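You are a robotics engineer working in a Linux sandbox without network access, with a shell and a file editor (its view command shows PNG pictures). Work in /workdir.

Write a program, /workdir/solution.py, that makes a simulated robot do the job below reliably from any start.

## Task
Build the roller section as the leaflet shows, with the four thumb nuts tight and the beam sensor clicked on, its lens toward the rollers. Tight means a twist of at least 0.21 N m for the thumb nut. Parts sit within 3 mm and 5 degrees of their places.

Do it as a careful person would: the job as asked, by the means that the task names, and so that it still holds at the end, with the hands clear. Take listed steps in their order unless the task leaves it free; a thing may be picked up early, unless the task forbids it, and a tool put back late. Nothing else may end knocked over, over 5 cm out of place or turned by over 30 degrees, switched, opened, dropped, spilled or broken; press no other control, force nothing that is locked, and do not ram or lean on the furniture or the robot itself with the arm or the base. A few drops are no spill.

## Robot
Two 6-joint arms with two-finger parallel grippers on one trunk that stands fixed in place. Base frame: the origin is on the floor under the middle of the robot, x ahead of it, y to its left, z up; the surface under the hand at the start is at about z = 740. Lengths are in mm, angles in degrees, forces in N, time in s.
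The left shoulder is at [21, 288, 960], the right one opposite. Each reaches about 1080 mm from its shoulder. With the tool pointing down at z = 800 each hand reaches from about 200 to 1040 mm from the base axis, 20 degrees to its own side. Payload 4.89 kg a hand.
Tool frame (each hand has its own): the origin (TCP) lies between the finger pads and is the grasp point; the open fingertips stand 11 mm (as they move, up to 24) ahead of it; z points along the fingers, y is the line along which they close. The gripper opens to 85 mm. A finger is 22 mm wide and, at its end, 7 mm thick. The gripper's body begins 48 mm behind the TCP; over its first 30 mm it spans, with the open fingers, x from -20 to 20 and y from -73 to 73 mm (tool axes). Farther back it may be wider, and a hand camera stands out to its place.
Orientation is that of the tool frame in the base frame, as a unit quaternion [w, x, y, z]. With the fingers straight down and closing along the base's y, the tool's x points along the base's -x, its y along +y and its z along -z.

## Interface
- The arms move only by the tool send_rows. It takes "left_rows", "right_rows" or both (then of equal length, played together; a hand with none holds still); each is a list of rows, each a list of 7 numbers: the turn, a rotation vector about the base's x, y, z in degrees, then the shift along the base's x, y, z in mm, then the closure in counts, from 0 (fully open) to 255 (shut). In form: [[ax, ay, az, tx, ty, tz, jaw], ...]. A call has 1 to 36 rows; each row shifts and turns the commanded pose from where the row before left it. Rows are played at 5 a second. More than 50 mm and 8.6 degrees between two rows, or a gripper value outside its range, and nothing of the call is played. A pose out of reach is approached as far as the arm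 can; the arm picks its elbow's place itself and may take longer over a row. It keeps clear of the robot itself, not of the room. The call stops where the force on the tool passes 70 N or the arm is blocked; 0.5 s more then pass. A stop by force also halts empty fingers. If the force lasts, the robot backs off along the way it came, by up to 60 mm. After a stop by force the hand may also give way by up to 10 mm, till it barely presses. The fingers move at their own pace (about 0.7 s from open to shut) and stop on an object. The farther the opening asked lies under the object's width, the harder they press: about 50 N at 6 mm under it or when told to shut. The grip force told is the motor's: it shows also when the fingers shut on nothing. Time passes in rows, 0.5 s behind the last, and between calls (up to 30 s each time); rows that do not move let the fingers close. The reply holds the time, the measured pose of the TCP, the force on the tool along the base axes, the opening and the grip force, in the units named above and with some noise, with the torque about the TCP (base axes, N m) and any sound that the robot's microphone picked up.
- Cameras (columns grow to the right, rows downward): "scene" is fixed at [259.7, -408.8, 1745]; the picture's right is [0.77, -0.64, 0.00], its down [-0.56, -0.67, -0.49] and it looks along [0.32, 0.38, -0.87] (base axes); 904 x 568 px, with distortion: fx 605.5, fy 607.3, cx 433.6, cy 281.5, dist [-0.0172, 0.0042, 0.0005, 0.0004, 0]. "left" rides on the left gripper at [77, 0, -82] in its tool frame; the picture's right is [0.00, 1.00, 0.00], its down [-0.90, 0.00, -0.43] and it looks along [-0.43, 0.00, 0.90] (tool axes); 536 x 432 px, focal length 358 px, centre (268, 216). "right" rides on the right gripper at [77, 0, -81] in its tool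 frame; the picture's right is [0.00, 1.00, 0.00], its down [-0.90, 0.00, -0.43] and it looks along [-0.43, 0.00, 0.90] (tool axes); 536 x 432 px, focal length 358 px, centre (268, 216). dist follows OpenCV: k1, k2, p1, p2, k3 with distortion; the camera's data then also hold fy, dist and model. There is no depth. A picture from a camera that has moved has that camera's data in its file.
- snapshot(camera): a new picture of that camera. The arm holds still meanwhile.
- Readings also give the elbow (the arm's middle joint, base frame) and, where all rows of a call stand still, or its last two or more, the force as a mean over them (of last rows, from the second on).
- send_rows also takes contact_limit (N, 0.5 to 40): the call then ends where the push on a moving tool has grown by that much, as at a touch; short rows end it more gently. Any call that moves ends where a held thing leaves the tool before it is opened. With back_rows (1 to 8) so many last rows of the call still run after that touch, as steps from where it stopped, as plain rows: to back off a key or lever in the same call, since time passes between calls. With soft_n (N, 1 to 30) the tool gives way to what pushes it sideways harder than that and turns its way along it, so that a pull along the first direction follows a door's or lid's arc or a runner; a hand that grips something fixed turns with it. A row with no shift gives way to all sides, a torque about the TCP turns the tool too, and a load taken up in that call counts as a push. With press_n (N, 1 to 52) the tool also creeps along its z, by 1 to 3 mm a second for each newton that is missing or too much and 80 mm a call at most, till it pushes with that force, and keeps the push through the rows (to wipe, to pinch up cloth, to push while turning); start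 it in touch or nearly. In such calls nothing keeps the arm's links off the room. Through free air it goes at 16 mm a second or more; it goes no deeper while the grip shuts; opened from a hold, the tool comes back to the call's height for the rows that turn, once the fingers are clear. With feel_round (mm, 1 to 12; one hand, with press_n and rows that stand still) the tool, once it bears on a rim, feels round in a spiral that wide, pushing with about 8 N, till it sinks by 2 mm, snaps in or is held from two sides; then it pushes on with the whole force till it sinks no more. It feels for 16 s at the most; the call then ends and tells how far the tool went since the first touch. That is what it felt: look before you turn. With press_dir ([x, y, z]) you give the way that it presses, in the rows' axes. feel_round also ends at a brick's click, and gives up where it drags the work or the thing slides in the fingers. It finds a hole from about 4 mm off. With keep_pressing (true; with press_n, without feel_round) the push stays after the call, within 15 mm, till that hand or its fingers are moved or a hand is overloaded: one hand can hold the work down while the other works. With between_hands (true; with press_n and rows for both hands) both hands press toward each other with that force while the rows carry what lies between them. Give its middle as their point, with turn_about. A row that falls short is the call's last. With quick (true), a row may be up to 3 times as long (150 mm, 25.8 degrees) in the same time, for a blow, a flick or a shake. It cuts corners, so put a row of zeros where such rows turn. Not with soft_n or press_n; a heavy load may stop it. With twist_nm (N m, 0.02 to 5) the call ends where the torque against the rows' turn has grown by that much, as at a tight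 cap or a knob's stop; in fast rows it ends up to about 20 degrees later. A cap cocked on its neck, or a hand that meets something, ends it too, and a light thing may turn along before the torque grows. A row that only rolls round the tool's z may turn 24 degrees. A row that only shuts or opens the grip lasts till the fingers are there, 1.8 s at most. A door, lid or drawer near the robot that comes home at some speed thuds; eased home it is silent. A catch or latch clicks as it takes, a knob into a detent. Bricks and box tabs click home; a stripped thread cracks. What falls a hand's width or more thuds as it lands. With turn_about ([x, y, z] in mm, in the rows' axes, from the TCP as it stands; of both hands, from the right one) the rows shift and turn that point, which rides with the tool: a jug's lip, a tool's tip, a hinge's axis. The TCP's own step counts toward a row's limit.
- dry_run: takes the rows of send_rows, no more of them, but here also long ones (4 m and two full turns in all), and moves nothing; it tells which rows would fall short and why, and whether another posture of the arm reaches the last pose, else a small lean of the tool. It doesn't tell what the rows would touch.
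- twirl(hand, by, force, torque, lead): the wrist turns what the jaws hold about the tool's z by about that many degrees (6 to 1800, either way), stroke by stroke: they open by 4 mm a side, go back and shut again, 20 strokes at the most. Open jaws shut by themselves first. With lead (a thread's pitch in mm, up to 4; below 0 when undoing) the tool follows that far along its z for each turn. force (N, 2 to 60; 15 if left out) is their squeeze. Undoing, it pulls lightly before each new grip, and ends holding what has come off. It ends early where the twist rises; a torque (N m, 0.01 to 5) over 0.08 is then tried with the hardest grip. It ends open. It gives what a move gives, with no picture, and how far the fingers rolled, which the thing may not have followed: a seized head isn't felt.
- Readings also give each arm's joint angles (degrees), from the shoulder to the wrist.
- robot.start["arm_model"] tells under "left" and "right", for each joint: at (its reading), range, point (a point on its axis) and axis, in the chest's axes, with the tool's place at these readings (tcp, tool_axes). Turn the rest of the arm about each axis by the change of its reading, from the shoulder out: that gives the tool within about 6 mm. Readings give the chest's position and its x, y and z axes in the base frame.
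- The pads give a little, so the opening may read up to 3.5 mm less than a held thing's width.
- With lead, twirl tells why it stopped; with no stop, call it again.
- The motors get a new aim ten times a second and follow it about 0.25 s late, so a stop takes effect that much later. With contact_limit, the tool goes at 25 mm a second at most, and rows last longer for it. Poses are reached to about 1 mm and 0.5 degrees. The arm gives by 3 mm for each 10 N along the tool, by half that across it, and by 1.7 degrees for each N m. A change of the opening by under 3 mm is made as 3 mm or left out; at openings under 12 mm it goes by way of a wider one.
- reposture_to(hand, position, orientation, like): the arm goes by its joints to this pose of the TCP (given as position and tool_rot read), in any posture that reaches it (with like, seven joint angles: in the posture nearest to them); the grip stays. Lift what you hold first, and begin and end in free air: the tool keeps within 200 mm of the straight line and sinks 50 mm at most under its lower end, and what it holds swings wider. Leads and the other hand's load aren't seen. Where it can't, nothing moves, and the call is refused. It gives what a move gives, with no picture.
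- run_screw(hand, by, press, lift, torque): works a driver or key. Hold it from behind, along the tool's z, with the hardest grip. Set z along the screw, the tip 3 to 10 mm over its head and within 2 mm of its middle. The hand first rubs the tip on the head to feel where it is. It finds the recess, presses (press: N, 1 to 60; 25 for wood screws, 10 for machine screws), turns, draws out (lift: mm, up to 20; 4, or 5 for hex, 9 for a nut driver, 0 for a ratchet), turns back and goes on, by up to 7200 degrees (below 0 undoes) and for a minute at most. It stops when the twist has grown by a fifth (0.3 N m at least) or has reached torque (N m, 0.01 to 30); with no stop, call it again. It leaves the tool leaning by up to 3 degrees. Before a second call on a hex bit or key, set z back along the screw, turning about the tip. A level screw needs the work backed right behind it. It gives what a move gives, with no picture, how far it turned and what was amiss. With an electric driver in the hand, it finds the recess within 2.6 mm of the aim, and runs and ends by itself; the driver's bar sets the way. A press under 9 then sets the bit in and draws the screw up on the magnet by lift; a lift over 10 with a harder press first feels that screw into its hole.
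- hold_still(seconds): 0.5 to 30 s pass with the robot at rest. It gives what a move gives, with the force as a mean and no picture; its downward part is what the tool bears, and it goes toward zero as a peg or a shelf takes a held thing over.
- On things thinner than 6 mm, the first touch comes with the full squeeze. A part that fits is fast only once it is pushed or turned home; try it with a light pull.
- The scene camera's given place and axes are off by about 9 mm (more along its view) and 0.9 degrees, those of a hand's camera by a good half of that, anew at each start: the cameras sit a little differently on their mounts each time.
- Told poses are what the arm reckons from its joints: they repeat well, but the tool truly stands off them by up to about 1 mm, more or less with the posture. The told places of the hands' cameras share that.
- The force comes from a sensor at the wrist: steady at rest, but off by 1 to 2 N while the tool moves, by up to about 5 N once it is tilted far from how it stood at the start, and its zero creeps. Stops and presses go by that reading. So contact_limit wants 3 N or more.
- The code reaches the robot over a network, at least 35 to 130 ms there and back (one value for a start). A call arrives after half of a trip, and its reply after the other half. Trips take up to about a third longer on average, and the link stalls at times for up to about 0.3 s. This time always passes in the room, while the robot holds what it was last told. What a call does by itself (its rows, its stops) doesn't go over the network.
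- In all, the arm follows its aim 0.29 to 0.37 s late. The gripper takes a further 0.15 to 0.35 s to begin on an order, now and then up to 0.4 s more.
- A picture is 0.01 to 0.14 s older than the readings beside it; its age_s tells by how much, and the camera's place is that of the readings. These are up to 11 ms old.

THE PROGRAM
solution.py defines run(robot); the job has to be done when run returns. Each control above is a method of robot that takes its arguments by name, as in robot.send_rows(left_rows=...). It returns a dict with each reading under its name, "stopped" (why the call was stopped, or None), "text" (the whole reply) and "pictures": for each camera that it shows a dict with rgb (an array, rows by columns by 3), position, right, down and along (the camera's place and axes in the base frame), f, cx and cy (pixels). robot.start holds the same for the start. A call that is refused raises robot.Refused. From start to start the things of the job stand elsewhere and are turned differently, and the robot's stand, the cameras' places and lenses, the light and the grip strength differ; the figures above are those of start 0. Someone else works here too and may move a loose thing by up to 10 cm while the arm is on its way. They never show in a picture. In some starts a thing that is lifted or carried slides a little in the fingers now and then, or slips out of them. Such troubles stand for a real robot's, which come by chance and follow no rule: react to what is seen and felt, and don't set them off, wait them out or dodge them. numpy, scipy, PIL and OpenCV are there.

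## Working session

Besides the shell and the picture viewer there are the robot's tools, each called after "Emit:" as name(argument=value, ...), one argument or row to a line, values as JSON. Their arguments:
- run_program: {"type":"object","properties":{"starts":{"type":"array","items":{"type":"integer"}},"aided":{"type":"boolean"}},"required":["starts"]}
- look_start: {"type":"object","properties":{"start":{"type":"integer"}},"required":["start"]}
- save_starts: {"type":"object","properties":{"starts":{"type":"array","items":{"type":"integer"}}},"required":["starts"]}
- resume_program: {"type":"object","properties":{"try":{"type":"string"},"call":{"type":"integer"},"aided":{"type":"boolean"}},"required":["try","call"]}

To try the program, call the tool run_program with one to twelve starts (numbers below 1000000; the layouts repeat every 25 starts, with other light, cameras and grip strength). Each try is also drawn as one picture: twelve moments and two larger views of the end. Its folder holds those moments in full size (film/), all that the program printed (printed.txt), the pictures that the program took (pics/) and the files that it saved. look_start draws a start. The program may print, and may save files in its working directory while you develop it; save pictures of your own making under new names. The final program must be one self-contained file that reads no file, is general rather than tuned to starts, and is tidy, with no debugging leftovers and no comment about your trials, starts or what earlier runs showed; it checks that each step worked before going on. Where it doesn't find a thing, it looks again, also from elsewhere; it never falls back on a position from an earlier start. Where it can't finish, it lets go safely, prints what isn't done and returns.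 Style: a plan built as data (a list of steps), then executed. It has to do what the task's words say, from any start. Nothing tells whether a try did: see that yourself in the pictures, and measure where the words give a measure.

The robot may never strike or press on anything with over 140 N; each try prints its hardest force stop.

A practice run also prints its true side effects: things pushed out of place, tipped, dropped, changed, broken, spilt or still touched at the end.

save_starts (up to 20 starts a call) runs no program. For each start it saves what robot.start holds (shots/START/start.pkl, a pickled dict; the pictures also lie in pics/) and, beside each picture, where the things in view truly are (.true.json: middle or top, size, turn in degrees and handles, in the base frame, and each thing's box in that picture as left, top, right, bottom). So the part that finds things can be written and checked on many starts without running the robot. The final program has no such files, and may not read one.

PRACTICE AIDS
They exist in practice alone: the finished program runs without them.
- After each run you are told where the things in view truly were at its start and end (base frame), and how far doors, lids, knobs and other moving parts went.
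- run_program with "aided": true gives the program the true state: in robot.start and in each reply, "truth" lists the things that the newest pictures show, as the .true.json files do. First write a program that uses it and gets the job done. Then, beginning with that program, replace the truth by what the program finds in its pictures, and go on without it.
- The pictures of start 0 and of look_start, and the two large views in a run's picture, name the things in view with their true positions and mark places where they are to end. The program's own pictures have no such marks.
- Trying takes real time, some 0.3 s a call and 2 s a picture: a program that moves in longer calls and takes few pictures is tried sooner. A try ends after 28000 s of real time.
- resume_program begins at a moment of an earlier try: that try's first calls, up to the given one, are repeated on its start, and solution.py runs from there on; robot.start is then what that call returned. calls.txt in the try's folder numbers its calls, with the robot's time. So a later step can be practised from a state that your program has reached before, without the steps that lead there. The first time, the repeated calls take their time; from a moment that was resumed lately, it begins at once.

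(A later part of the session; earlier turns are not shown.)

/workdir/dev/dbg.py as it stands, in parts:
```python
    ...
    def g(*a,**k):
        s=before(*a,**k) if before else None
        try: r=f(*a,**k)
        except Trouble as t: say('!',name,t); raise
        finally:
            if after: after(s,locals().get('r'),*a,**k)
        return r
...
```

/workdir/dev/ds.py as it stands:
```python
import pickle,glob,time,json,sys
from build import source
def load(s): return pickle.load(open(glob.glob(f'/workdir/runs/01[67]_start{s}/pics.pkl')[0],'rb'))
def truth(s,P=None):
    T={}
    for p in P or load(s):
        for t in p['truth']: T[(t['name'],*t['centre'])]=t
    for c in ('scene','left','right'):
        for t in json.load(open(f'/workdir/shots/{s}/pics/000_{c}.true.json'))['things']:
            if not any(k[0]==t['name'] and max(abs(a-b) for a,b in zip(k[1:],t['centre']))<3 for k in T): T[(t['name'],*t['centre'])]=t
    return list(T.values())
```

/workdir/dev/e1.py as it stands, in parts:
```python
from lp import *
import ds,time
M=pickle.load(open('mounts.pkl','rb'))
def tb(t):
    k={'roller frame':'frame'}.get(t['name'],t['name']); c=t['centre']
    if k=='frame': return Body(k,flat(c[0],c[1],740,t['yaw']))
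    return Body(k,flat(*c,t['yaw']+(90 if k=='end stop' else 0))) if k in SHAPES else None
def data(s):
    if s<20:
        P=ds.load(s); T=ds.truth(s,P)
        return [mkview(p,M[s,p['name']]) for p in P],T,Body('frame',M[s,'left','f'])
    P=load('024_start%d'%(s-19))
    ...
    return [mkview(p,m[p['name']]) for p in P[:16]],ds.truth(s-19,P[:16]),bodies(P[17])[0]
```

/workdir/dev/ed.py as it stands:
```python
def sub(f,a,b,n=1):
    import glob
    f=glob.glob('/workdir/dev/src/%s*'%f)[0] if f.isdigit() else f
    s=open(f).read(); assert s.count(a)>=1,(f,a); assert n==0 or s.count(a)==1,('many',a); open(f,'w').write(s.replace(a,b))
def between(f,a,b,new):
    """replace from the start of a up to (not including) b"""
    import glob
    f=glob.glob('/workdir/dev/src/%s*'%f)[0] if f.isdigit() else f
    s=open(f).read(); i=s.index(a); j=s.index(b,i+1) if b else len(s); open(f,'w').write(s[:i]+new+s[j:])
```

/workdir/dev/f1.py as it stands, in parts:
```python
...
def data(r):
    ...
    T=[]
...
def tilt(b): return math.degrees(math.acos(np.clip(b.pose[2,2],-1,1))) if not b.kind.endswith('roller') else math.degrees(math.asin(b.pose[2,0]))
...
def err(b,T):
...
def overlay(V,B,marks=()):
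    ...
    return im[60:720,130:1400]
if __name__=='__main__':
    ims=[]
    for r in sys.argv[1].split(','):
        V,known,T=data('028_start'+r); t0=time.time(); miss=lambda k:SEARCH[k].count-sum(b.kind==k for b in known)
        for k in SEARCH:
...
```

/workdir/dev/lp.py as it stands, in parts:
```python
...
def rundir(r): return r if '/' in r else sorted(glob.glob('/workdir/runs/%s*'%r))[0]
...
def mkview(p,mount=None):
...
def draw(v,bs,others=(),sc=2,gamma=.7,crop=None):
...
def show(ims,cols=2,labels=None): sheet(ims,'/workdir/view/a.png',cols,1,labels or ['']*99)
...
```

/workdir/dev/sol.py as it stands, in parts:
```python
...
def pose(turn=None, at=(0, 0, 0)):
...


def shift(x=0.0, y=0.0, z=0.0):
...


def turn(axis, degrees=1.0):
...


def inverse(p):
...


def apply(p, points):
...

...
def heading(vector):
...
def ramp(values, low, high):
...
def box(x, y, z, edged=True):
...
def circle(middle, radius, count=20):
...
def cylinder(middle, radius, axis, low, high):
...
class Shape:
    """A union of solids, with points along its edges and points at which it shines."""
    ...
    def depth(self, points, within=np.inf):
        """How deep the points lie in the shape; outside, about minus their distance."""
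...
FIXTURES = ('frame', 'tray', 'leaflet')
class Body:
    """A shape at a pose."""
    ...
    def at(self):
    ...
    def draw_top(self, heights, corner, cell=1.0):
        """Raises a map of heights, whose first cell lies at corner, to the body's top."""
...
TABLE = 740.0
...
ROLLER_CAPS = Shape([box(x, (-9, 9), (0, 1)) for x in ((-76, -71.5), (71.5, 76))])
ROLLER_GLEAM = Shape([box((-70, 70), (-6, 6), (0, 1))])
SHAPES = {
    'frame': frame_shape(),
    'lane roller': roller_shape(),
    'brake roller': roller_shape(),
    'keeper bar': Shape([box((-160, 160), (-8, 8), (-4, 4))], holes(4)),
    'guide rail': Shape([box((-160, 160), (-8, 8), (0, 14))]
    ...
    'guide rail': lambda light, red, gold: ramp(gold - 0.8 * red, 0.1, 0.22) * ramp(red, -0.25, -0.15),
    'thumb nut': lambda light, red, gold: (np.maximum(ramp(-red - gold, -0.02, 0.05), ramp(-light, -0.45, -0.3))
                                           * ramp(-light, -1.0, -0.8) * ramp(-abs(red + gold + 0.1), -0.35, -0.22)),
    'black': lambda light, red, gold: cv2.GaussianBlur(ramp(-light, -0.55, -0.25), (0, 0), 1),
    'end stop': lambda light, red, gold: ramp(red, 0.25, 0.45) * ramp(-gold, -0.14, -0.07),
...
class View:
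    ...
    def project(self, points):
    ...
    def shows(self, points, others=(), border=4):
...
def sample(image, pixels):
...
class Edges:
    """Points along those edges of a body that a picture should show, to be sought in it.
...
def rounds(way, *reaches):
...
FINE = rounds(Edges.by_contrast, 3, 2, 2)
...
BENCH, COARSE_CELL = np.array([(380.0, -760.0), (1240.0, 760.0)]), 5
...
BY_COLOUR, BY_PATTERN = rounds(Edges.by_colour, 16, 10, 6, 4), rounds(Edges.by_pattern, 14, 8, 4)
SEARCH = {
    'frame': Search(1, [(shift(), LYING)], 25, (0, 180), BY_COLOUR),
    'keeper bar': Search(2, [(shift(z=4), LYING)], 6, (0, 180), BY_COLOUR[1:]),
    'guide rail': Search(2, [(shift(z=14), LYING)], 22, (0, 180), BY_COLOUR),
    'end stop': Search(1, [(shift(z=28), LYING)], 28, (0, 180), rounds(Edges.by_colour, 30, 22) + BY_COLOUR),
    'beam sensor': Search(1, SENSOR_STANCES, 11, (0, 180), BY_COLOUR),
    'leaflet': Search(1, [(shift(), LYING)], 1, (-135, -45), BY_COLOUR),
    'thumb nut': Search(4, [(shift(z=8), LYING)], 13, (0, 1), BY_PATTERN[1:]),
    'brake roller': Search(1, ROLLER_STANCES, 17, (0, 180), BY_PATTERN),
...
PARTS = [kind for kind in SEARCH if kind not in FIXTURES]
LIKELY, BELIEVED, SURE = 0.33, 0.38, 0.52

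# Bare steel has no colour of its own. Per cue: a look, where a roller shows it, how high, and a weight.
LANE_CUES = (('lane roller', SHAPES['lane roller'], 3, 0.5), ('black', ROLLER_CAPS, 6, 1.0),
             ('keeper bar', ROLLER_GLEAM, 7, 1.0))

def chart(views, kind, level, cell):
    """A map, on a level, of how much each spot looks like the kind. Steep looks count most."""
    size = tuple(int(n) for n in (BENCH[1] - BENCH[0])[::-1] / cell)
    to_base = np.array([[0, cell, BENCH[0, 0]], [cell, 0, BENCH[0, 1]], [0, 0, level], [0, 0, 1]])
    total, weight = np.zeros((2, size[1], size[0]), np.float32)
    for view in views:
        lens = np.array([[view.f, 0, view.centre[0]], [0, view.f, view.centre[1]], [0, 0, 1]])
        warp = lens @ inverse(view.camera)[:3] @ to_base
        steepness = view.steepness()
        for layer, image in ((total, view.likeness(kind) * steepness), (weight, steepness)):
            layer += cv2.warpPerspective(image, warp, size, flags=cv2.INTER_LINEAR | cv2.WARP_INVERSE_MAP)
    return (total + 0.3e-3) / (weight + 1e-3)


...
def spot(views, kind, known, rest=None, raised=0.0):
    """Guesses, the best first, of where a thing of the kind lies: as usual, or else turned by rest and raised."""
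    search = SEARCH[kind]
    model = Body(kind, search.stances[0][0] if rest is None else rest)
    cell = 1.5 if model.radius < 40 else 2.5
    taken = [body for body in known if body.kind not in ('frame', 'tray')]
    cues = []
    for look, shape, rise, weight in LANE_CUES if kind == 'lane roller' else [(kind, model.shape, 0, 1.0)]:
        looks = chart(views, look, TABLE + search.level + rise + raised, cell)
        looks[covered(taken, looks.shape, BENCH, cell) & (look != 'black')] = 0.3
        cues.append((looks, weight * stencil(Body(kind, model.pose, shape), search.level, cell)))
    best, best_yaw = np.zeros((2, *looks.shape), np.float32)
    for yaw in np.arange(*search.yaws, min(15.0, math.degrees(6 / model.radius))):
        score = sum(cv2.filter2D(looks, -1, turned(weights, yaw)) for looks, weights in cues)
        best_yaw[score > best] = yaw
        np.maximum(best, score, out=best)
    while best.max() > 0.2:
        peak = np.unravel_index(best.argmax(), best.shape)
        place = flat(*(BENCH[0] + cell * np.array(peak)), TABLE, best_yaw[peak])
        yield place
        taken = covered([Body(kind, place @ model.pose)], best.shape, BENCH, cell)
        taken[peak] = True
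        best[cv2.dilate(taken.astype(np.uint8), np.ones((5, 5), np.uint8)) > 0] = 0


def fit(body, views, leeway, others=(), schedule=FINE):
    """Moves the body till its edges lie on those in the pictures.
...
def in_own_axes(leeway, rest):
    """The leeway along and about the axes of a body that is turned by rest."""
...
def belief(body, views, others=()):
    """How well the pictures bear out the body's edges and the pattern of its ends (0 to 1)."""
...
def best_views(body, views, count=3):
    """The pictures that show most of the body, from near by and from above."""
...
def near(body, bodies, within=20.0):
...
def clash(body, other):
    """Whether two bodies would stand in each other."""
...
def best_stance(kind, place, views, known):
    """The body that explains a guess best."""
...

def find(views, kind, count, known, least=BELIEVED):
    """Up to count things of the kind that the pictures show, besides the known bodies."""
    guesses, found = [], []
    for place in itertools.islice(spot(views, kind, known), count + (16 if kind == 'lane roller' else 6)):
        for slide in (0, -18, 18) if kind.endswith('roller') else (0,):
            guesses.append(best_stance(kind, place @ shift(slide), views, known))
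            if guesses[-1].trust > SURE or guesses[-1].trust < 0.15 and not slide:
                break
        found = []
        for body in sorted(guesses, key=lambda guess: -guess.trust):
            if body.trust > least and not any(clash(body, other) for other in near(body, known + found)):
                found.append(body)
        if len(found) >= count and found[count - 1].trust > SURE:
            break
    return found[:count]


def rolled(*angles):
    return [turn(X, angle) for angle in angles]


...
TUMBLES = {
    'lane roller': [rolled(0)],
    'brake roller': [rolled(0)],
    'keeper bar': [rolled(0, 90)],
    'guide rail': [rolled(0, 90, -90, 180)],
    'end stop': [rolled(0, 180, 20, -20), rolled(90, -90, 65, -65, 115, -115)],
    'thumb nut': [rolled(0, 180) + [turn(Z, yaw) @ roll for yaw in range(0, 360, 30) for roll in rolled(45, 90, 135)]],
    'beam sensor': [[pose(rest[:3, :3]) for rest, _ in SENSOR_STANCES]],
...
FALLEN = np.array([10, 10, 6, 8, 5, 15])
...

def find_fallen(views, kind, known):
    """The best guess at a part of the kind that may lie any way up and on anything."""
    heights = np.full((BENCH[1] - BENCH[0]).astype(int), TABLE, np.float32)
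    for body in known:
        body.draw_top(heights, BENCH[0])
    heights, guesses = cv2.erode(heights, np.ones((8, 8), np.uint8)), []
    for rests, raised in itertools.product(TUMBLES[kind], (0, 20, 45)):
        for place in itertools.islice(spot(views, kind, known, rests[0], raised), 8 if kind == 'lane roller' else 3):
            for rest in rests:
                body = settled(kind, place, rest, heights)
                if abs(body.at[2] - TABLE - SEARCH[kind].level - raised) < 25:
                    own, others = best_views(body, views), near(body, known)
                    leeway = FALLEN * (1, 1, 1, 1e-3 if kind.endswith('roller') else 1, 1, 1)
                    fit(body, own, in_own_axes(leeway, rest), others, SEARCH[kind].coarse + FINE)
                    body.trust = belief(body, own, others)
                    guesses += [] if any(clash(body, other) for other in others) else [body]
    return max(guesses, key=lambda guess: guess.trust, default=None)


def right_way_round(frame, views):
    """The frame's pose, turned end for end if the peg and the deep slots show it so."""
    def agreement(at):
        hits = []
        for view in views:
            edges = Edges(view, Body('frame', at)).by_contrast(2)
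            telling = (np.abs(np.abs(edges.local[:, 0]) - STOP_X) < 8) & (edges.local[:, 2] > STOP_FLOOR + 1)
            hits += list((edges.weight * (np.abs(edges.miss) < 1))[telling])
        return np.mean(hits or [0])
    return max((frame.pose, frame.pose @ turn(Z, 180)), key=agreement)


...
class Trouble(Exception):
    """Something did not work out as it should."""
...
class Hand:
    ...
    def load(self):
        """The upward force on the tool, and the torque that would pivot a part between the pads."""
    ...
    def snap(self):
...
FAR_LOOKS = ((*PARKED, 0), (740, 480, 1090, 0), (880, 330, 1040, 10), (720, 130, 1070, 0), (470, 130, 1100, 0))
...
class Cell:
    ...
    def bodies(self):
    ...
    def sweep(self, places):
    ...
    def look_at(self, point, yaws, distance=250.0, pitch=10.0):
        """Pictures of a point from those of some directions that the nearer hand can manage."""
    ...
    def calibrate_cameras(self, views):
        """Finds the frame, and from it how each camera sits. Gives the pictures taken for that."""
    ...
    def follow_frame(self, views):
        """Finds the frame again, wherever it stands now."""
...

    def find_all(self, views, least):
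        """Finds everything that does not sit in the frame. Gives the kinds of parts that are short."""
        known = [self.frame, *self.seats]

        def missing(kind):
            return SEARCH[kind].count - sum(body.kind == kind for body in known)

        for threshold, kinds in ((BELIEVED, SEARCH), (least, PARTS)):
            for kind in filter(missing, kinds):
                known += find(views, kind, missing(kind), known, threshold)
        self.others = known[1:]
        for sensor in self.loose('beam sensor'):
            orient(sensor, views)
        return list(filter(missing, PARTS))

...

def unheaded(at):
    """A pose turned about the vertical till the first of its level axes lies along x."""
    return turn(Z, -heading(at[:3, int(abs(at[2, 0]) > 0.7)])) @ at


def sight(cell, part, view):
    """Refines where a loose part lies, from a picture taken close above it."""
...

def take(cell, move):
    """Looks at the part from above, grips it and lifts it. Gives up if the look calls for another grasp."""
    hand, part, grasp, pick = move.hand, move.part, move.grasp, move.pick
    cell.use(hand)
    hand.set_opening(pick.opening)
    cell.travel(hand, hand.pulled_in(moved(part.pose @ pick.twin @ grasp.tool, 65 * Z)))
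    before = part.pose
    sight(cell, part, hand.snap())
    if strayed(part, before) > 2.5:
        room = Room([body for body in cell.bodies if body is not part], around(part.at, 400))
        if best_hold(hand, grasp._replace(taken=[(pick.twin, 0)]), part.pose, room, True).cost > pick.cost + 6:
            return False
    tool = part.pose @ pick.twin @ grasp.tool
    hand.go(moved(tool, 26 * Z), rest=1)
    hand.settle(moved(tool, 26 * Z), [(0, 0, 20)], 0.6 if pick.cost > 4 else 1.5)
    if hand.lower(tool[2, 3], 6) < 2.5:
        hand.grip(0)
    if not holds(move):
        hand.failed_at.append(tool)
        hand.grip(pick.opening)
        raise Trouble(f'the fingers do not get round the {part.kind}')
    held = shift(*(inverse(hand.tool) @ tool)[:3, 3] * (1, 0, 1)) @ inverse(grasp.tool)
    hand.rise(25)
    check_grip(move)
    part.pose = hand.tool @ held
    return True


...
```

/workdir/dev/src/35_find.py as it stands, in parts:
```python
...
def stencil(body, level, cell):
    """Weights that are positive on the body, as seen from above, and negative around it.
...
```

View /workdir/view/a.png

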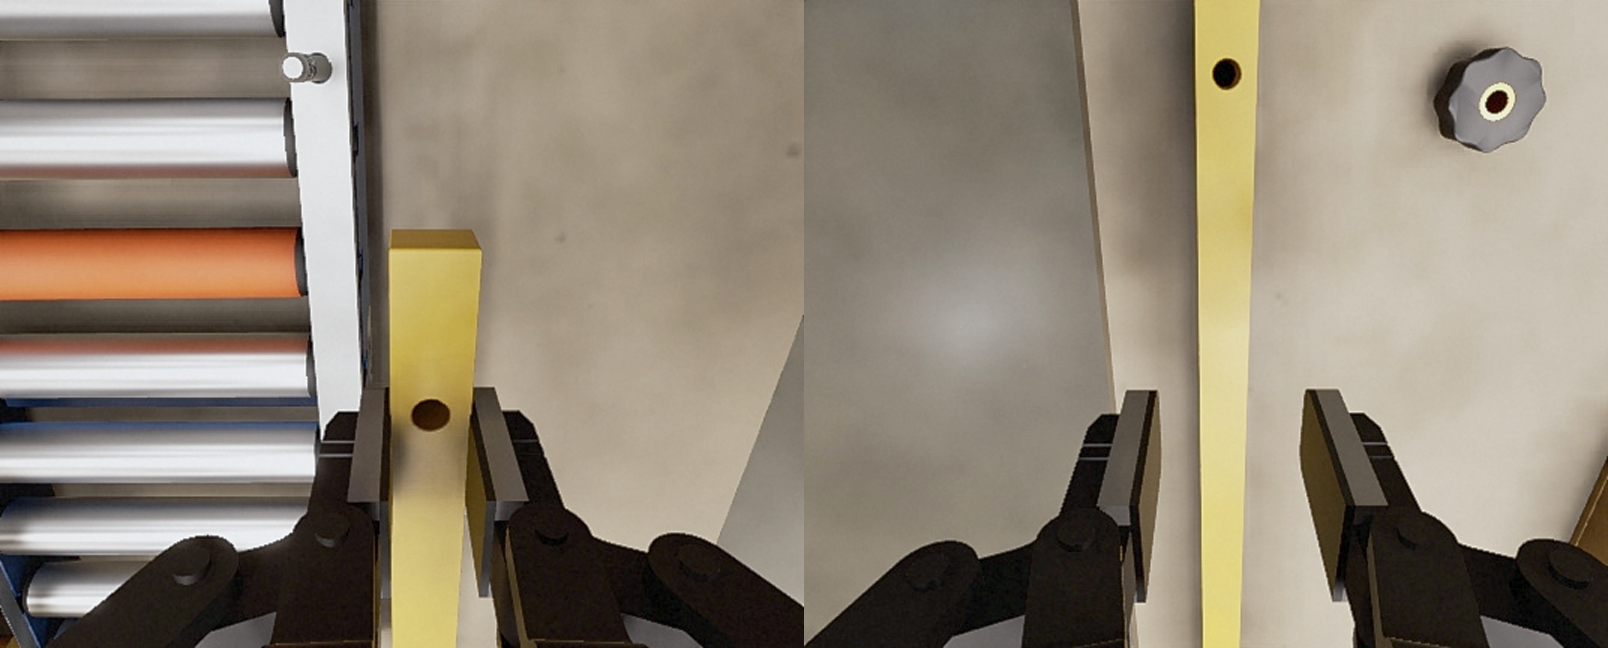

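```bash
cd /workdir/dev; python3 - <<'E'
from f1 import *
ims=[]
for r in ('9','6'):
    P=load('029_start'+r); 
    V=[mkview(p) for p in P[-28:]]; B=bodies(P[-1])
    print([(b.kind,b.at.round()) for b in B if b.loose])
    ims.append(overlay(V,B))
cv2.imwrite('/workdir/view/a.png',np.vstack(ims))
E
grep -B1 -A1 'left the tool' ../runs/029_start9/log.txt | head -3 | cut -c1-250
```

```text
[('end stop', array([ 961., -207.,  768.])), ('beam sensor', array([973., 141., 751.])), ('thumb nut', array([ 729., -284.,  748.]))]
[('end stop', array([963.,  33., 768.])), ('beam sensor', array([965., 212., 751.]))]
  #87 l 1 [0. 0. 0. 0. 0. 0.]  -> [955.1, 356.6, 770.6] t 174.7 F [0.8, 0.0, 0.5] T [0.01, 0.11, -0.03] w 24.4
  #88 l 3 [ 0.  0.  0.  0.  0. 25.]  -> [955.1, 356.1, 796.3] t 176.0 F [0.3, 0.3, -0.2] T [-0.05, 0.03, -0.03] w 0.0 stopped in row 3 (left hand): the held thing left the tool; the commanded pose is now the measured one
! carry the lane roller is not between the fingers
```

View /workdir/view/a.png

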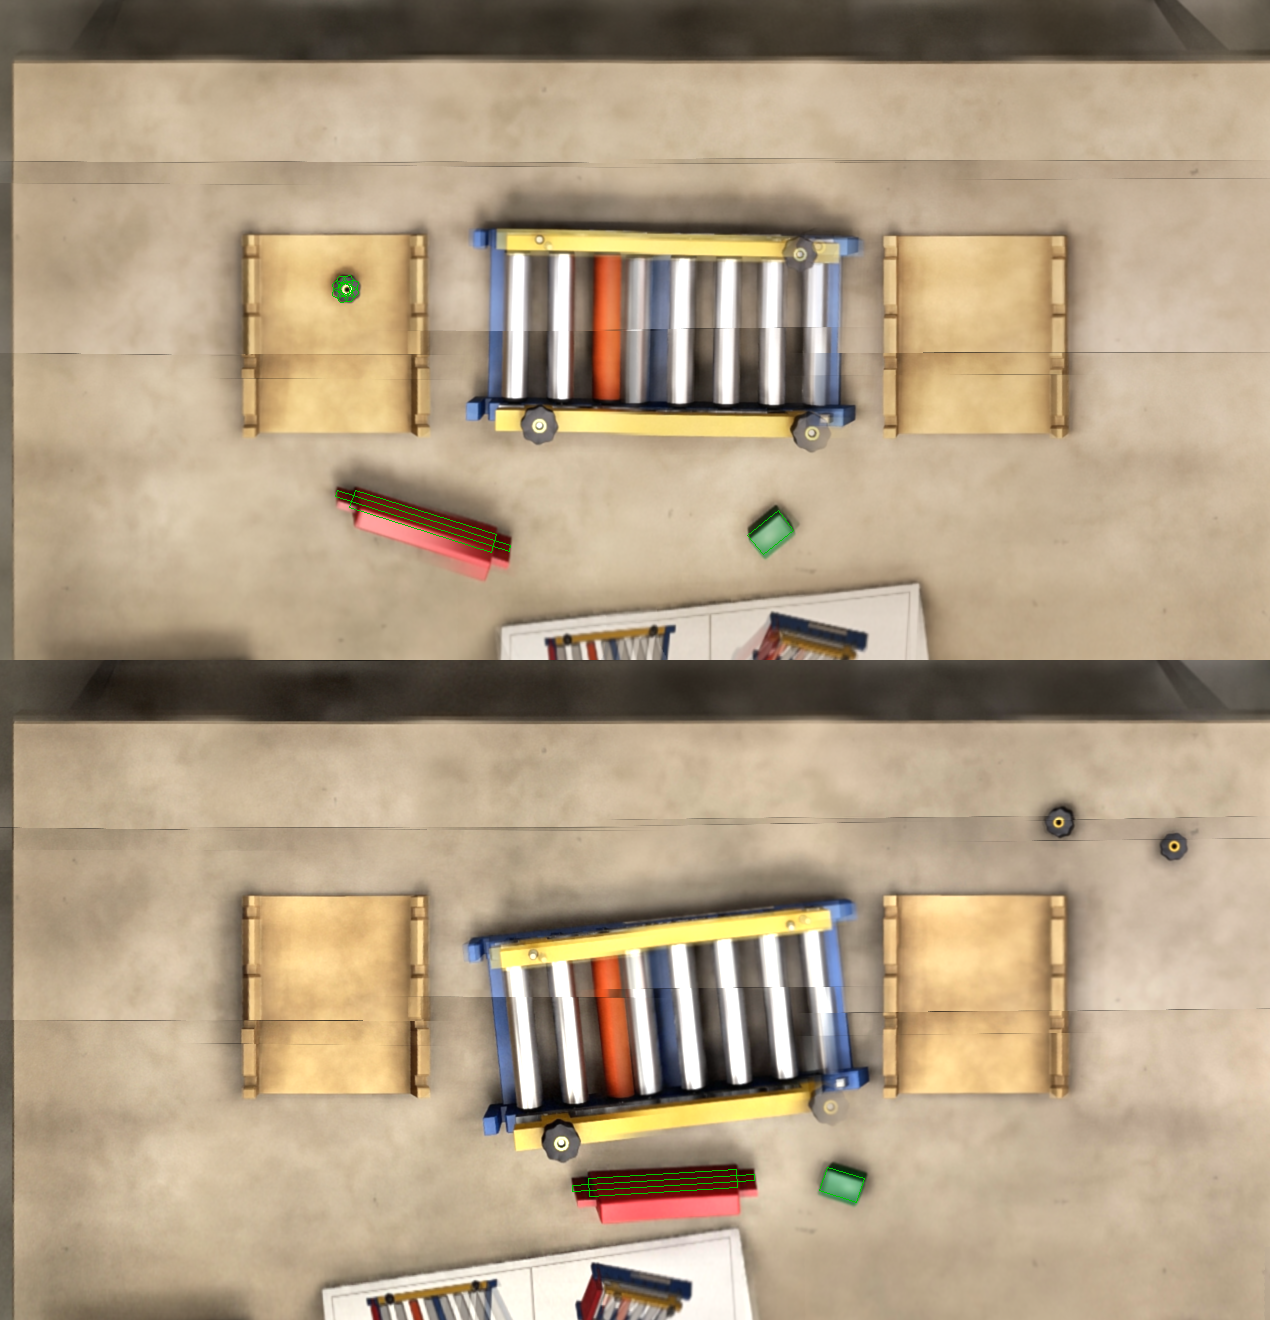

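```bash
cd /workdir/dev; cat > f3.py <<'E'
from f1 import *
def sets():
    for r in ('029_start6','029_start9','029_start12'):
        P=load(r); n=28 if r!='029_start12' else 10
        yield r,[mkview(p) for p in P[-n:]],bodies(P[-1])
    for r in '2 5 6 8 9 11'.split():
        V,known,T=data('028_start'+r); yield r,V,known
if __name__=='__main__':
  ims=[]
  P=load('029_start6'); V=[mkview(p) for p in P[-28:]]; B=bodies(P[-1])
  c=chart(V,'thumb nut',TABLE+13,1.5); im=cv2.cvtColor((c*255).clip(0,255).astype(np.uint8),cv2.COLOR_GRAY2BGR)
  for i,p in enumerate(itertools.islice(spot(V,'thumb nut',B),24)):
        q=((p[:2,3]-BENCH[0])/1.5)[::-1].astype(int); cv2.putText(im,'%d'%i,tuple(q+(10,-8)),0,.4,(0,255,255)); cv2.circle(im,tuple(q),9,(0,0,255))
  # colour statistics on nuts in all initial datasets
  cv2.imwrite('/workdir/view/a.png',im)
E
python3 f3.py; cat e5.py | head -30
```

```text
from e1 import *
R=[]
for s in eval(sys.argv[1]):
    if s==24:
        P=load('024_start2'); m={n:[q for i,q in enumerate(P) if q['name']==n and i>20][0]['mount'] for n in ('left','right')}
        V=[mkview(p,m[p['name']]) for p in P[:34]]; T=ds.truth(2,P[:16]); fr=bodies(P[17])[0]
    else: V,T,fr=data(s)
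    t0=time.time(); known=[fr]; line='%2d'%s
    for k,S in SEARCH.items():
        if k=='frame': continue
        f=find(V,k,S.count,known); known+=f
        if k in('tray','leaflet'): continue
        B=[b for b in map(tb,T) if b and b.kind==k]
        if len(f)<S.count: line+=' MISS %s %d'%(k,S.count-len(f))
        for b in f if B else ():
            t=min(B,key=lambda t:np.linalg.norm(t.at-b.at)); e=apply(inverse(t.pose),b.at)
            if np.abs(e).max()>2.5 and np.abs(e).max()<30 or np.abs(e).max()>=30 and len(B)==S.count: line+=' BAD %s %s %s %.2f'%(k,b.at.round(),e.round(1),b.trust)
            elif b.trust<.45: line+=' low %s %.2f'%(k[:5],b.trust)
    print(line,'%.0fs'%(time.time()-t0),flush=True)
import resource; print('MB',resource.getrusage(0).ru_maxrss//1024)
```

View /workdir/view/a.png

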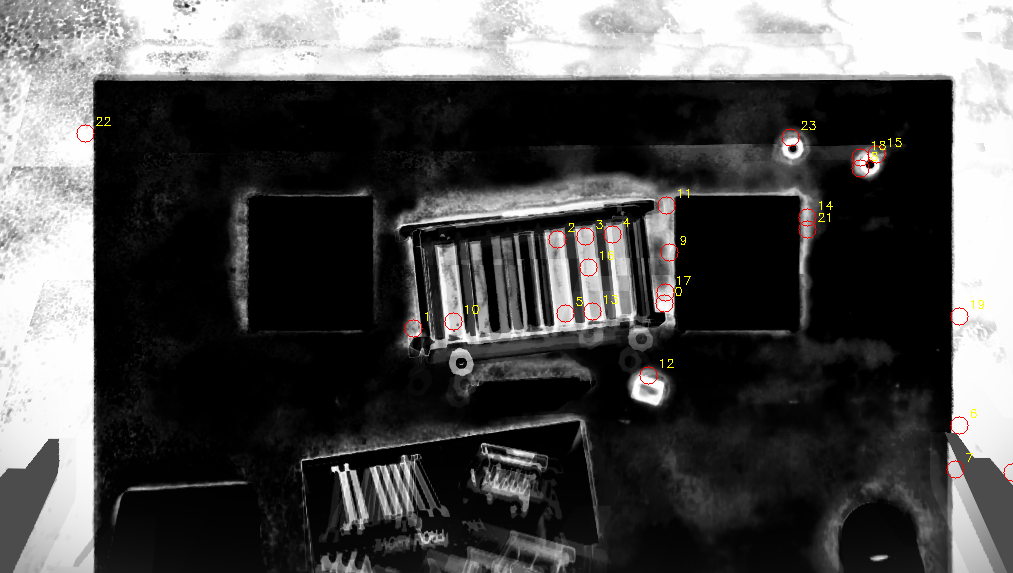

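```bash
cd /workdir/dev; python3 - <<'E'
from f1 import *
m=Body('thumb nut',shift(z=8)); s=stencil(m,13,1.5); print(s.shape,m.radius); np.set_printoptions(linewidth=250); print((s[len(s)//2]*1000).round().astype(int)); print(s[s>0].sum())
P=load('029_start6'); V=[mkview(p) for p in P[-28:]]
c=chart(V,'thumb nut',TABLE+13,1.5); i,j=((np.array([602,429])-BENCH[0])/1.5).round().astype(int); print((c[i,j-18:j+19]*100).astype(int)); sc=cv2.filter2D(c,-1,s); print((sc[i,j-18:j+19]*100).astype(int))
E
diff <(sed -n '/^def stencil/,/^def fit/p' src_v2/35_find.py) <(sed -n '/^def stencil/,/^def fit/p' src/35_find.py); grep -A8 'def nut_shape' src_v2/25_parts.py
```

```text
(37, 37) 14.000000000000002
[ 0  0 -1 -2 -2 -2 -2 -2 -1  0  3  4  4  4  4  4  4  4  4  4  4  4  4  4  4  4  3  0 -1 -2 -2 -2 -2 -2 -1  0  0]
1.0
[36 34 33 31 37 45 61 86 99 99 99 99 94 47 34  0  0  1  3  0  0 40 61 88 97 99 99 89 70 46 41 41 44 41 34 21 16]
[-3  1  6 11 15 18 18 18 16 14 12 11 12 15 19 23 27 28 28 27 24 20 16 14 14 15 17 18 19 18 17 14 10  6  2 -1 -5]
30,31c30,31
< def spot(views, kind, known, area):
<     """Guesses, the best first, of where on the bench a thing of the kind lies."""
---
> def spot(views, kind, known, rest=None, raised=0.0):
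>     """Guesses, the best first, of where a thing of the kind lies: as usual, or else turned by rest and raised."""
33c33
<     model = Body(kind, search.stances[0][0])
---
>     model = Body(kind, search.stances[0][0] if rest is None else rest)
38,39c38,39
<         looks = chart(views, look, TABLE + search.level + rise, area, cell)
<         looks[covered(taken, looks.shape, area, cell) & (look != 'black')] = 0.3
---
>         looks = chart(views, look, TABLE + search.level + rise + raised, cell)
>         looks[covered(taken, looks.shape, BENCH, cell) & (look != 'black')] = 0.3
48c48
<         place = flat(*(area[0] + cell * np.array(peak)), TABLE, best_yaw[peak])
---
>         place = flat(*(BENCH[0] + cell * np.array(peak)), TABLE, best_yaw[peak])
50c50
<         taken = covered([Body(kind, place @ model.pose)], best.shape, area, cell)
---
>         taken = covered([Body(kind, place @ model.pose)], best.shape, BENCH, cell)
def nut_shape():
    corners = circle((0, 0), 1, 16) * np.tile([12.4, 14.0], 8)[:, None]
    lobes = [Solid(corners[(i + np.array([0, 1, 2, 8, 9, 10])) % 16], 2, -3.3, 7) for i in (0, 2, 4, 6)]
    hub = Solid(circle((0, 0), 7, 8), 2, -8, -3.3, edged=False)
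    brass = mark(circle((0, 0), 5.15), 2, 8, 1) + mark(circle((0, 0), 2.9), 2, 8, 1)
    return Shape(lobes + [hub], brass, spacing=1.5, shiny=[(x, y, 8) for x, y in circle((0, 0), 4, 8)])


def sensor_shape():
```

```bash
cd /workdir/dev; cat e1.py | head -24; cat > f4.py <<'E'
from e1 import *
for s in range(0,24,2):
    V,T,fr=data(s); nuts=find(V,'thumb nut',4,[fr]); out=[]
    for r,z in ((4,8),(9,7),(19,-8)):
        vals=[]
        for b in nuts:
            v=best_views(b,V)[0]; px=v.project(apply(b.pose,np.c_[circle((0,0),r),np.full(20,z)]))[None]
            vals.append([np.median(sample(t,px)) for t in v.tints])
        vals=np.array(vals); out.append(' '.join('%.2f/%.2f'%(a,b) for a,b in zip(vals.min(0),vals.max(0))))
    print(s,len(nuts),' | '.join(out))
E
python3 f4.py
```

```text
from lp import *
import ds,time
M=pickle.load(open('mounts.pkl','rb'))
def tb(t):
    k={'roller frame':'frame'}.get(t['name'],t['name']); c=t['centre']
    if k=='frame': return Body(k,flat(c[0],c[1],740,t['yaw']))
    return Body(k,flat(*c,t['yaw']+(90 if k=='end stop' else 0))) if k in SHAPES else None
def data(s):
    if s<20:
        P=ds.load(s); T=ds.truth(s,P)
        return [mkview(p,M[s,p['name']]) for p in P],T,Body('frame',M[s,'left','f'])
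    P=load('024_start%d'%(s-19))
    m={n:[q for i,q in enumerate(P) if q['name']==n and i>16 and 'mount' in q][0]['mount'] for n in ('left','right')}
    return [mkview(p,m[p['name']]) for p in P[:16]],ds.truth(s-19,P[:16]),bodies(P[17])[0]
0 4 1.09/1.13 -0.05/-0.04 -0.10/-0.02 | 0.63/0.68 -0.02/0.00 -0.10/-0.06 | 0.84/0.98 -0.00/0.02 -0.02/0.02
2 4 1.15/1.26 -0.04/-0.03 -0.06/0.18 | 0.58/0.65 -0.05/-0.03 -0.14/-0.12 | 0.83/0.88 -0.01/0.01 -0.03/-0.00
4 4 0.97/1.22 -0.07/0.02 0.21/0.31 | 0.45/0.58 -0.05/-0.03 -0.15/-0.10 | 0.72/0.85 0.00/0.02 -0.02/0.01
6 4 1.22/1.47 -0.12/-0.05 0.02/0.19 | 0.55/0.62 -0.05/-0.03 -0.16/-0.11 | 0.77/0.91 -0.01/0.00 -0.02/-0.01
8 4 1.18/1.45 -0.06/0.01 0.00/0.33 | 0.47/0.60 -0.05/-0.04 -0.15/-0.11 | 0.80/0.92 -0.00/0.01 -0.02/0.00
10 4 1.10/1.46 -0.08/-0.05 -0.02/0.20 | 0.55/0.58 -0.05/-0.03 -0.16/-0.10 | 0.81/0.92 0.00/0.01 -0.02/0.00
12 4 1.12/1.34 -0.08/-0.05 -0.07/0.14 | 0.54/0.59 -0.05/-0.03 -0.14/-0.12 | 0.78/0.84 0.00/0.01 -0.02/-0.01
14 4 0.96/1.24 -0.06/0.03 -0.03/0.31 | 0.49/0.60 -0.05/-0.03 -0.15/-0.12 | 0.76/0.90 -0.00/0.01 -0.02/-0.01
16 4 0.95/1.17 -0.04/0.02 -0.04/0.31 | 0.56/0.65 -0.03/-0.02 -0.12/-0.10 | 0.83/0.90 0.01/0.02 -0.01/0.01
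18 4 1.12/1.24 -0.06/-0.01 -0.12/0.31 | 0.51/0.63 -0.05/-0.03 -0.14/-0.11 | 0.79/0.92 -0.00/0.02 -0.04/0.00
20 4 1.11/1.25 -0.08/-0.05 -0.09/0.00 | 0.59/0.64 -0.02/-0.01 -0.13/-0.11 | 0.81/0.88 0.01/0.02 -0.01/0.02
22 4 1.16/1.30 -0.09/-0.05 -0.05/0.12 | 0.55/0.60 -0.04/-0.03 -0.12/-0.09 | 0.78/0.82 -0.00/0.01 -0.01/0.01
```

```bash
cd /workdir/dev; cp -r src src_v3; python3 - <<'E'
from ed import *
between('30',"    'thumb nut': lambda","    'black':","""    'thumb nut': lambda light, red, gold: ramp(-light - 2 * (red + gold), -0.75, -0.45) * ramp(red + gold, -0.45, -0.32),
    'bright': lambda light, red, gold: ramp(light, 0.7, 1.0),
""")
sub('25',"ROLLER_GLEAM = Shape([box((-70, 70), (-6, 6), (0, 1))])\n","ROLLER_GLEAM = Shape([box((-70, 70), (-6, 6), (0, 1))])\nNUT_BUSH = Shape([cylinder((0, 0), 5.2, 2, 0, 1)])\n")
between('35',"# Bare steel has no","def chart",'''# Bare steel and black plastic have no colour of their own. Per cue: a look, where the part shows it when it
# lies flat, how high, and a weight.
CUES = {
    'lane roller': (('lane roller', SHAPES['lane roller'], 3, 0.5), ('black', ROLLER_CAPS, 6, 1.0),
                    ('keeper bar', ROLLER_GLEAM, 7, 1.0)),
    'thumb nut': (('thumb nut', SHAPES['thumb nut'], 1, 1.0), ('bright', NUT_BUSH, 3, 1.0)),
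}


''')
sub('35',"""    cues = []
    for look, shape, rise, weight in LANE_CUES if kind == 'lane roller' else [(kind, model.shape, 0, 1.0)]:""","""    cues, lies_flat = [], model.pose[2, 2] > 0.9
    for look, shape, rise, weight in CUES[kind] if kind in CUES and lies_flat else [(kind, model.shape, 0, 1.0)]:""")
sub('35',"13, (0, 1), BY_PATTERN[1:])","13, (0, 180), BY_PATTERN[1:])")
sub('35',"""    'thumb nut': [rolled(0, 180) + [turn(Z, yaw) @ roll for yaw in range(0, 360, 30) for roll in rolled(45, 90, 135)]],""",
"""    'thumb nut': [rolled(0, 180) + [turn(Z, yaw) @ roll for yaw in range(0, 360, 60) for roll in rolled(35, 145)],
                  rolled(90, -90, 65, -65, 115, -115)],""")
sub('35',"(0, 20, 45))","(0, 22, 45, 70))")
E
cat > f5.py <<'E'
from f3 import *
for r,V,B in sets():
    known=[b for b in B if not(b.loose and b.kind=='thumb nut')]
    t0=time.time(); line=[]
    for i,p in enumerate(itertools.islice(spot(V,'thumb nut',known),10)):
        b=best_stance('thumb nut',p,V,known); line.append('%s%.2f'%(b.at[:2].round().astype(int) if b.trust>.3 else '',b.trust))
    print(r,' '.join(line),'%.0fs'%(time.time()-t0))
E
python3 f5.py; grep -h 'DROP thumb' ../runs/028*/log.txt | wc -l
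```

```text
029_start6 [626 544]0.79 [602 429]0.65 0.27 0.13 -0.00 0.09 0.24 0.02 0.04 0.01 2s
029_start9 [ 729 -285]0.51 0.29 0.04 0.10 0.20 0.05 0.07 0.14 0.06 0.09 2s
029_start12 [ 554 -443]0.67 0.14 0.16 0.25 0.07 0.16 0.21 0.16 0.14 0.17 1s
2 [ 737 -366]0.77 [ 674 -178]0.77 [753 356]0.49 0.21 0.20 0.21 0.16 0.14 0.22 0.26 2s
5 [663 257]0.73 0.20 [620 541]0.78 [ 517 -213]0.73 0.17 [ 775 -173]0.37 0.20 [705  27]0.35 0.29 0.20 2s
6 0.20 [600 428]0.63 [ 598 -393]0.61 0.19 0.27 0.20 0.12 0.14 0.21 0.15 2s
8 [ 577 -420]0.77 [617 414]0.77 [602 181]0.60 [ 518 -225]0.78 0.22 0.20 0.17 0.26 0.10 0.17 2s
9 [ 768 -432]0.67 [ 583 -373]0.79 0.25 [715 408]0.61 0.23 0.13 0.19 0.21 0.20 0.22 2s
11 [620 497]0.63 [ 743 -235]0.73 [737  68]0.75 [ 821 -471]0.54 0.16 0.28 0.18 0.07 0.14 0.24 2s
23
```

```bash
cd /workdir/dev; python3 - <<'E'
from ed import *
between('35',"def find(views","def rolled",'''def distinct(guesses, known, least):
    """The guesses, the best first, that are trusted enough and stand neither in a known body nor in a better one."""
    found = []
    for body in sorted(guesses, key=lambda guess: -guess.trust):
        if body.trust > least and not any(clash(body, other) for other in near(body, known + found)):
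            found.append(body)
    return found


def find(views, kind, count, known, least=BELIEVED):
    """Up to count things of the kind that the pictures show lying as usual, besides the known bodies."""
    guesses, found = [], []
    for place in itertools.islice(spot(views, kind, known), count + (16 if kind == 'lane roller' else 6)):
        for slide in (0, -18, 18) if kind.endswith('roller') else (0,):
            guesses.append(best_stance(kind, place @ shift(slide), views, known))
            if guesses[-1].trust > SURE or guesses[-1].trust < 0.15 and not slide:
                break
        found = distinct(guesses, known, least)
        if len(found) >= count and found[count - 1].trust > SURE:
            break
    return found[:count]


def unheaded(at):
    """A pose turned about the vertical till the first of its level axes lies along x."""
    return turn(Z, -heading(at[:3, int(abs(at[2, 0]) > 0.7)])) @ at


def refine(body, views, known, leeway, coarse=rounds(Edges.by_contrast, 6, 4)):
    """Fits a body that is about in place to the best of the pictures. Gives how well they bear it out."""
    own, others = best_views(body, views), near(body, known, 60)
    leeway = np.multiply(leeway, (1, 1, 1, 1e-3 if body.kind.endswith('roller') else 1, 1, 1))
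    fit(body, own, in_own_axes(leeway, unheaded(body.pose)), others, coarse + FINE)
    body.trust = belief(body, own, others)
    return body.trust


def confirm(body, views, known):
    return refine(body, views, known, (3, 3, 3, 1, 1.5, 3) if body.kind.endswith('roller') else (3, 3, 0.3, 0.1, 0.1, 10))


''')
between('35',"def find_fallen","def right_way_round",'''def find_anywhere(views, kind, known):
    """Guesses, the best first, at a part of the kind that may lie any way up and on anything."""
    heights = np.full((BENCH[1] - BENCH[0]).astype(int), TABLE, np.float32)
    for body in known:
        body.draw_top(heights, BENCH[0])
    heights, guesses = cv2.erode(heights, np.ones((8, 8), np.uint8)), find(views, kind, 1, known, 0.0)
    for rests, raised in itertools.product(TUMBLES[kind], (0, 22, 45, 70)):
        for place in itertools.islice(spot(views, kind, known, rests[0], raised), 8 if kind == 'lane roller' else 3):
            for body in (settled(kind, place, rest, heights) for rest in rests):
                if abs(body.at[2] - TABLE - SEARCH[kind].level - raised) < 25:
                    body.trust = refine(body, views, known, FALLEN, SEARCH[kind].coarse) - 0.02
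                    guesses.append(body)
    return distinct(guesses, known, 0.2)


''')
between('70',"def unheaded","def take",'')
sub('70',"    sight(cell, part, hand.snap())\n","""    if confirm(part, [hand.snap()], cell.bodies) < 0.3:
        raise Trouble(f'the {part.kind} is not where it was')
""")
between('60',"    def find_all",None,'''    def missing(self, kind):
        return SEARCH[kind].count - sum(body.kind == kind for body in self.bodies)

    def hunt(self, kind, views):
        """Looks closely at the likeliest places of a missing part till it shows. Tells whether it did."""
        for guess in find_anywhere(views, kind, self.bodies)[:3]:
            close = self.look_at(guess.at, (-120, -40, 40, 120), 230, 0) or views
            refine(guess, close, self.bodies, FALLEN / 3)
            found = distinct([guess, *find_anywhere(close, kind, self.bodies)], self.bodies, BELIEVED)
            if found:
                self.others.append(found[0])
                views += close
                return True
        return False

    def survey(self):
        """Looks over the whole bench. Parts that have left their places are hunted for, if need be from nearer."""
        views, first = self.sweep(FAR_LOOKS), self.top is None
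        if first:
            views += self.calibrate_cameras(views)
        else:
            self.follow_frame(views)
        self.others = [body for body in self.others if body in self.seats or confirm(body, views, self.bodies) > BELIEVED]
        for kind in filter(self.missing, SEARCH if first else FIXTURES):
            self.others += find(views, kind, self.missing(kind), self.bodies)
        for kind in PARTS:
            while self.missing(kind) and self.hunt(kind, views):
                pass
        if any(map(self.missing, PARTS)): 
            pass
''')
E
cat > f6.py <<'E'
"""close views after each drop"""
from f1 import *
import re
for r in sys.argv[1].split(','):
    P=load('028_start'+r)
    for l in open(rundir('028_start'+r)+'/log.txt'):
        m=re.match(r'DROP (.*) row.*pics (\d+) (\d+)',l)
        if not m or len(sys.argv)>2 and sys.argv[2] not in m[1]: continue
        k,a,b=m[1],int(m[2]),int(m[3])
        if a==b: continue
        V=[mkview(p) for p in P[a:b]]; B=bodies(P[a]); T=[t for p in P[a:b] for t in p['truth'] or ()]
        t0=time.time(); G=find_anywhere(V,k,B)
        print(r,a,k,*['| %s t%.0f %.2f %s'%(g.at.round(),tilt(g),g.trust,err(g,T)) for g in G[:2]],'%.0fs'%(time.time()-t0),flush=True)
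E
export OMP_NUM_THREADS=1 OPENBLAS_NUM_THREADS=1; python3 f6.py 2,5,6 > /tmp/a.txt 2>&1 & python3 f6.py 8,9,11 > /tmp/b.txt 2>&1; wait; cat /tmp/a.txt /tmp/b.txt | sed 's/\. / /g;s/\.\]/]/g;s/  */ /g'
```

```text
2 17 lane roller | [922 430 753] t0 0.66 0mm t28 | [855 403 783] t1 0.24 20mm t0 8s
2 21 lane roller | [922 430 753] t0 0.67 0mm t28 | [723 424 758] t0 0.63 1mm t158 8s
2 25 lane roller | [709 531 753] t0 0.65 1mm t0 | [922 430 753] t-0 0.59 1mm t28 8s
2 29 keeper bar | [ 624 -177 744] t7 0.79 1mm t0 | [ 622 -177 753] t113 0.42 9mm t0 4s
2 33 thumb nut 8s
2 37 guide rail | [527 -67 770] t174 0.45 16mm t0 | [647 116 787] t173 0.38 33mm t0 5s
2 41 keeper bar | [787 139 756] t1 0.86 1mm t0 | [788 294 773] t92 0.38 ? 4s
2 45 thumb nut | [ 737 -366 748] t0 0.79 ? | [ 736 -370 756] t117 0.32 ? 7s
2 49 thumb nut | [752 357 754] t0 0.74 1mm t0 | [594 508 754] t90 0.59 1mm t90 8s
2 53 end stop | [930 4 759] t66 0.52 2mm t65 | [905 9 775] t1 0.21 28mm t65 8s
2 58 thumb nut | [ 674 -178 748] t0 0.76 ? | [ 672 -178 758] t145 0.33 ? 7s
5 45 keeper bar | [632 239 744] t0 0.81 0mm t0 | [626 73 754] t79 0.31 ? 4s
5 49 keeper bar | [ 628 -104 744] t0 0.84 1mm t0 4s
5 53 thumb nut | [620 541 748] t0 0.82 0mm t0 | [471 668 753] t67 0.29 ? 7s
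5 57 beam sensor | [956 235 751] t90 0.84 ? | [836 217 798] t91 0.22 ? 3s
5 61 guide rail | [775 524 754] t0 0.81 0mm t0 | [775 523 754] t1 0.79 1mm t0 4s
5 65 thumb nut | [619 540 749] t0 0.80 1mm t0 | [664 256 748] t0 0.76 1mm t0 8s
5 69 end stop | [ 922 -210 768] t1 0.62 1mm t0 6s
5 73 thumb nut | [ 517 -213 748] t0 0.78 ? | [ 517 -215 754] t146 0.35 ? 7s
5 77 thumb nut | [ 773 -172 753] t89 0.64 ? | [729 33 787] t116 0.26 ? 8s
5 81 guide rail | [ 762 -263 773] t172 0.79 0mm t171 | [ 762 -263 773] t172 0.78 0mm t171 5s
6 44 lane roller | [917 377 753] t0 0.53 1mm t4 8s
6 48 lane roller | [ 694 -152 784] t27 0.64 0mm t91 | [776 93 799] t4 0.40 26mm t0 10s
6 52 lane roller | [ 793 -260 771] t11 0.68 1mm t21 | [ 694 -152 784] t27 0.63 0mm t91 13s
6 56 thumb nut | [ 599 -393 748] t180 0.70 ? | [ 602 -395 751] t146 0.46 ? 8s
6 60 thumb nut | [600 428 748] t0 0.76 1mm t0 | [599 426 755] t146 0.34 7mm t0 7s
6 64 beam sensor | [951 239 751] t90 0.82 ? 2s
6 69 thumb nut | [ 889 -229 752] t90 0.48 ? | [ 761 -228 775] t91 0.30 ? 7s
6 73 end stop | [947 -3 749] t90 0.66 1mm t90 | [925 -5 771] t8 0.21 31mm t90 9s
6 77 thumb nut | [600 428 748] t0 0.72 1mm t0 | [600 429 757] t146 0.32 9mm t0 8s
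6 81 keeper bar | [532 90 744] t0 0.85 1mm t0 | [532 82 753] t121 0.22 11mm t0 4s
6 85 guide rail | [590 222 754] t1 0.75 0mm t0 | [590 222 754] t0 0.75 0mm t0 4s
6 89 guide rail | [585 -90 747] t90 0.71 1mm t90 | [596 -88 758] t169 0.32 15mm t90 4s
8 17 lane roller | [735 492 753] t-0 0.67 0mm t0 | [911 359 779] t-10 0.25 33mm t2 8s
8 21 lane roller | [735 493 753] t-0 0.66 1mm t0 | [800 323 771] t-10 0.60 1mm t26 9s
8 25 lane roller | [813 321 770] t-9 0.63 1mm t37 | [748 292 774] t-13 0.61 1mm t67 13s
8 29 guide rail | [661 74 748] t91 0.75 1mm t90 | [654 233 748] t92 0.36 ? 5s
8 33 keeper bar | [628 199 744] t4 0.87 1mm t0 4s
8 38 end stop | [898 -40 749] t88 0.63 1mm t90 10s
8 42 guide rail | [837 21 760] t3 0.81 1mm t3 | [837 21 760] t3 0.81 1mm t3 5s
8 46 thumb nut | [602 181 749] t180 0.70 1mm t180 | [626 -1 752] t144 0.28 ? 8s
8 50 beam sensor | [774 202 763] t89 0.63 ? | [777 204 753] t90 0.20 ? 3s
8 54 thumb nut | [617 414 748] t0 0.79 0mm t0 | [669 496 752] t86 0.34 ? 7s
8 58 keeper bar | [ 618 -202 744] t7 0.87 1mm t0 4s
8 62 thumb nut | [ 518 -225 748] t0 0.81 ? | [ 577 -420 749] t1 0.73 ? 7s
9 17 lane roller | [775 307 770] t-10 0.69 1mm t78 | [738 100 782] t24 0.25 ? 12s
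9 21 lane roller | [771 308 770] t-10 0.66 1mm t101 | [690 335 756] t-4 0.23 6mm t47 9s
9 25 lane roller | [770 309 770] t-11 0.65 1mm t101 | [982 324 753] t-0 0.60 1mm t135 9s
9 29 thumb nut | [ 583 -373 749] t0 0.81 ? | [ 760 -459 753] t111 0.32 ? 8s
9 33 thumb nut | [553 425 753] t90 0.65 0mm t90 | [553 431 746] t65 0.28 9mm t90 9s
9 38 keeper bar | [607 319 754] t108 0.43 ? | [608 335 744] t0 0.31 ? 4s
9 42 beam sensor | [962 239 751] t90 0.79 ? 3s
9 46 guide rail | [581 326 761] t176 0.35 ? | [597 4 769] t178 0.29 ? 4s
9 50 keeper bar | [661 -14 744] t0 0.85 ? | [616 208 745] t2 0.48 ? 4s
9 54 thumb nut | [714 409 753] t178 0.77 ? | [714 408 761] t148 0.40 ? 6s
9 58 thumb nut | [ 767 -432 749] t1 0.69 ? | [ 766 -438 745] t33 0.33 ? 9s
9 62 guide rail | [ 546 -164 754] t0 0.78 ? | [ 546 -164 754] t1 0.77 ? 4s
11 41 guide rail | [594 154 748] t90 0.77 1mm t90 | [580 155 748] t90 0.32 15mm t90 4s
11 45 thumb nut | [ 821 -470 749] t179 0.58 ? | [ 824 -473 751] t147 0.39 ? 9s
11 49 guide rail | [ 587 -230 754] t0 0.82 1mm t0 | [ 587 -230 754] t1 0.80 1mm t0 4s
11 53 keeper bar | [ 674 -191 744] t0 0.85 0mm t0 | [ 672 -191 754] t110 0.42 10mm t0 4s
11 57 thumb nut | [ 743 -235 748] t0 0.75 ? | [ 742 -233 755] t146 0.37 ? 9s
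11 61 keeper bar | [885 5 793] t1 0.79 1mm t0 | [889 6 789] t87 0.26 5mm t0 4s
11 64 thumb nut | [620 496 749] t179 0.68 2mm t180 | [614 483 761] t33 0.35 20mm t180 9s
11 68 end stop | [1032 -79 768] t1 0.62 1mm t0 7s
11 71 thumb nut | [737 68 748] t0 0.75 0mm t0 | [736 70 756] t149 0.31 8mm t0 9s
```

```bash
cd /workdir/dev; python3 - <<'E'
from ed import *
between('35',"def clash","def best_stance",'''def clash(body, other):
    """Whether two bodies would stand in each other."""
    if 'tray' in (body.kind, other.kind):
        return not (body.loose or other.loose) and np.linalg.norm(body.at - other.at) < 170
    small, large = sorted((body, other), key=lambda one: one.radius)
    return (large.shape.depth(apply(inverse(large.pose) @ small.pose, small.shape.filling), 0) > 1).mean() > 0.05


''')
E
python3 - <<'E'
from f1 import *
ims=[]
for r,a,k in (('2',37,'guide rail'),('9',38,'keeper bar'),('9',46,'guide rail')):
    P=load('028_start'+r); V=[mkview(p) for p in P[a:a+3]]; B=bodies(P[a]); G=find_anywhere(V,k,B)
    ims+=[draw(v,G[:1],B,sc=.9) for v in V]
show(ims,3)
E
```

```text
(no output)
```

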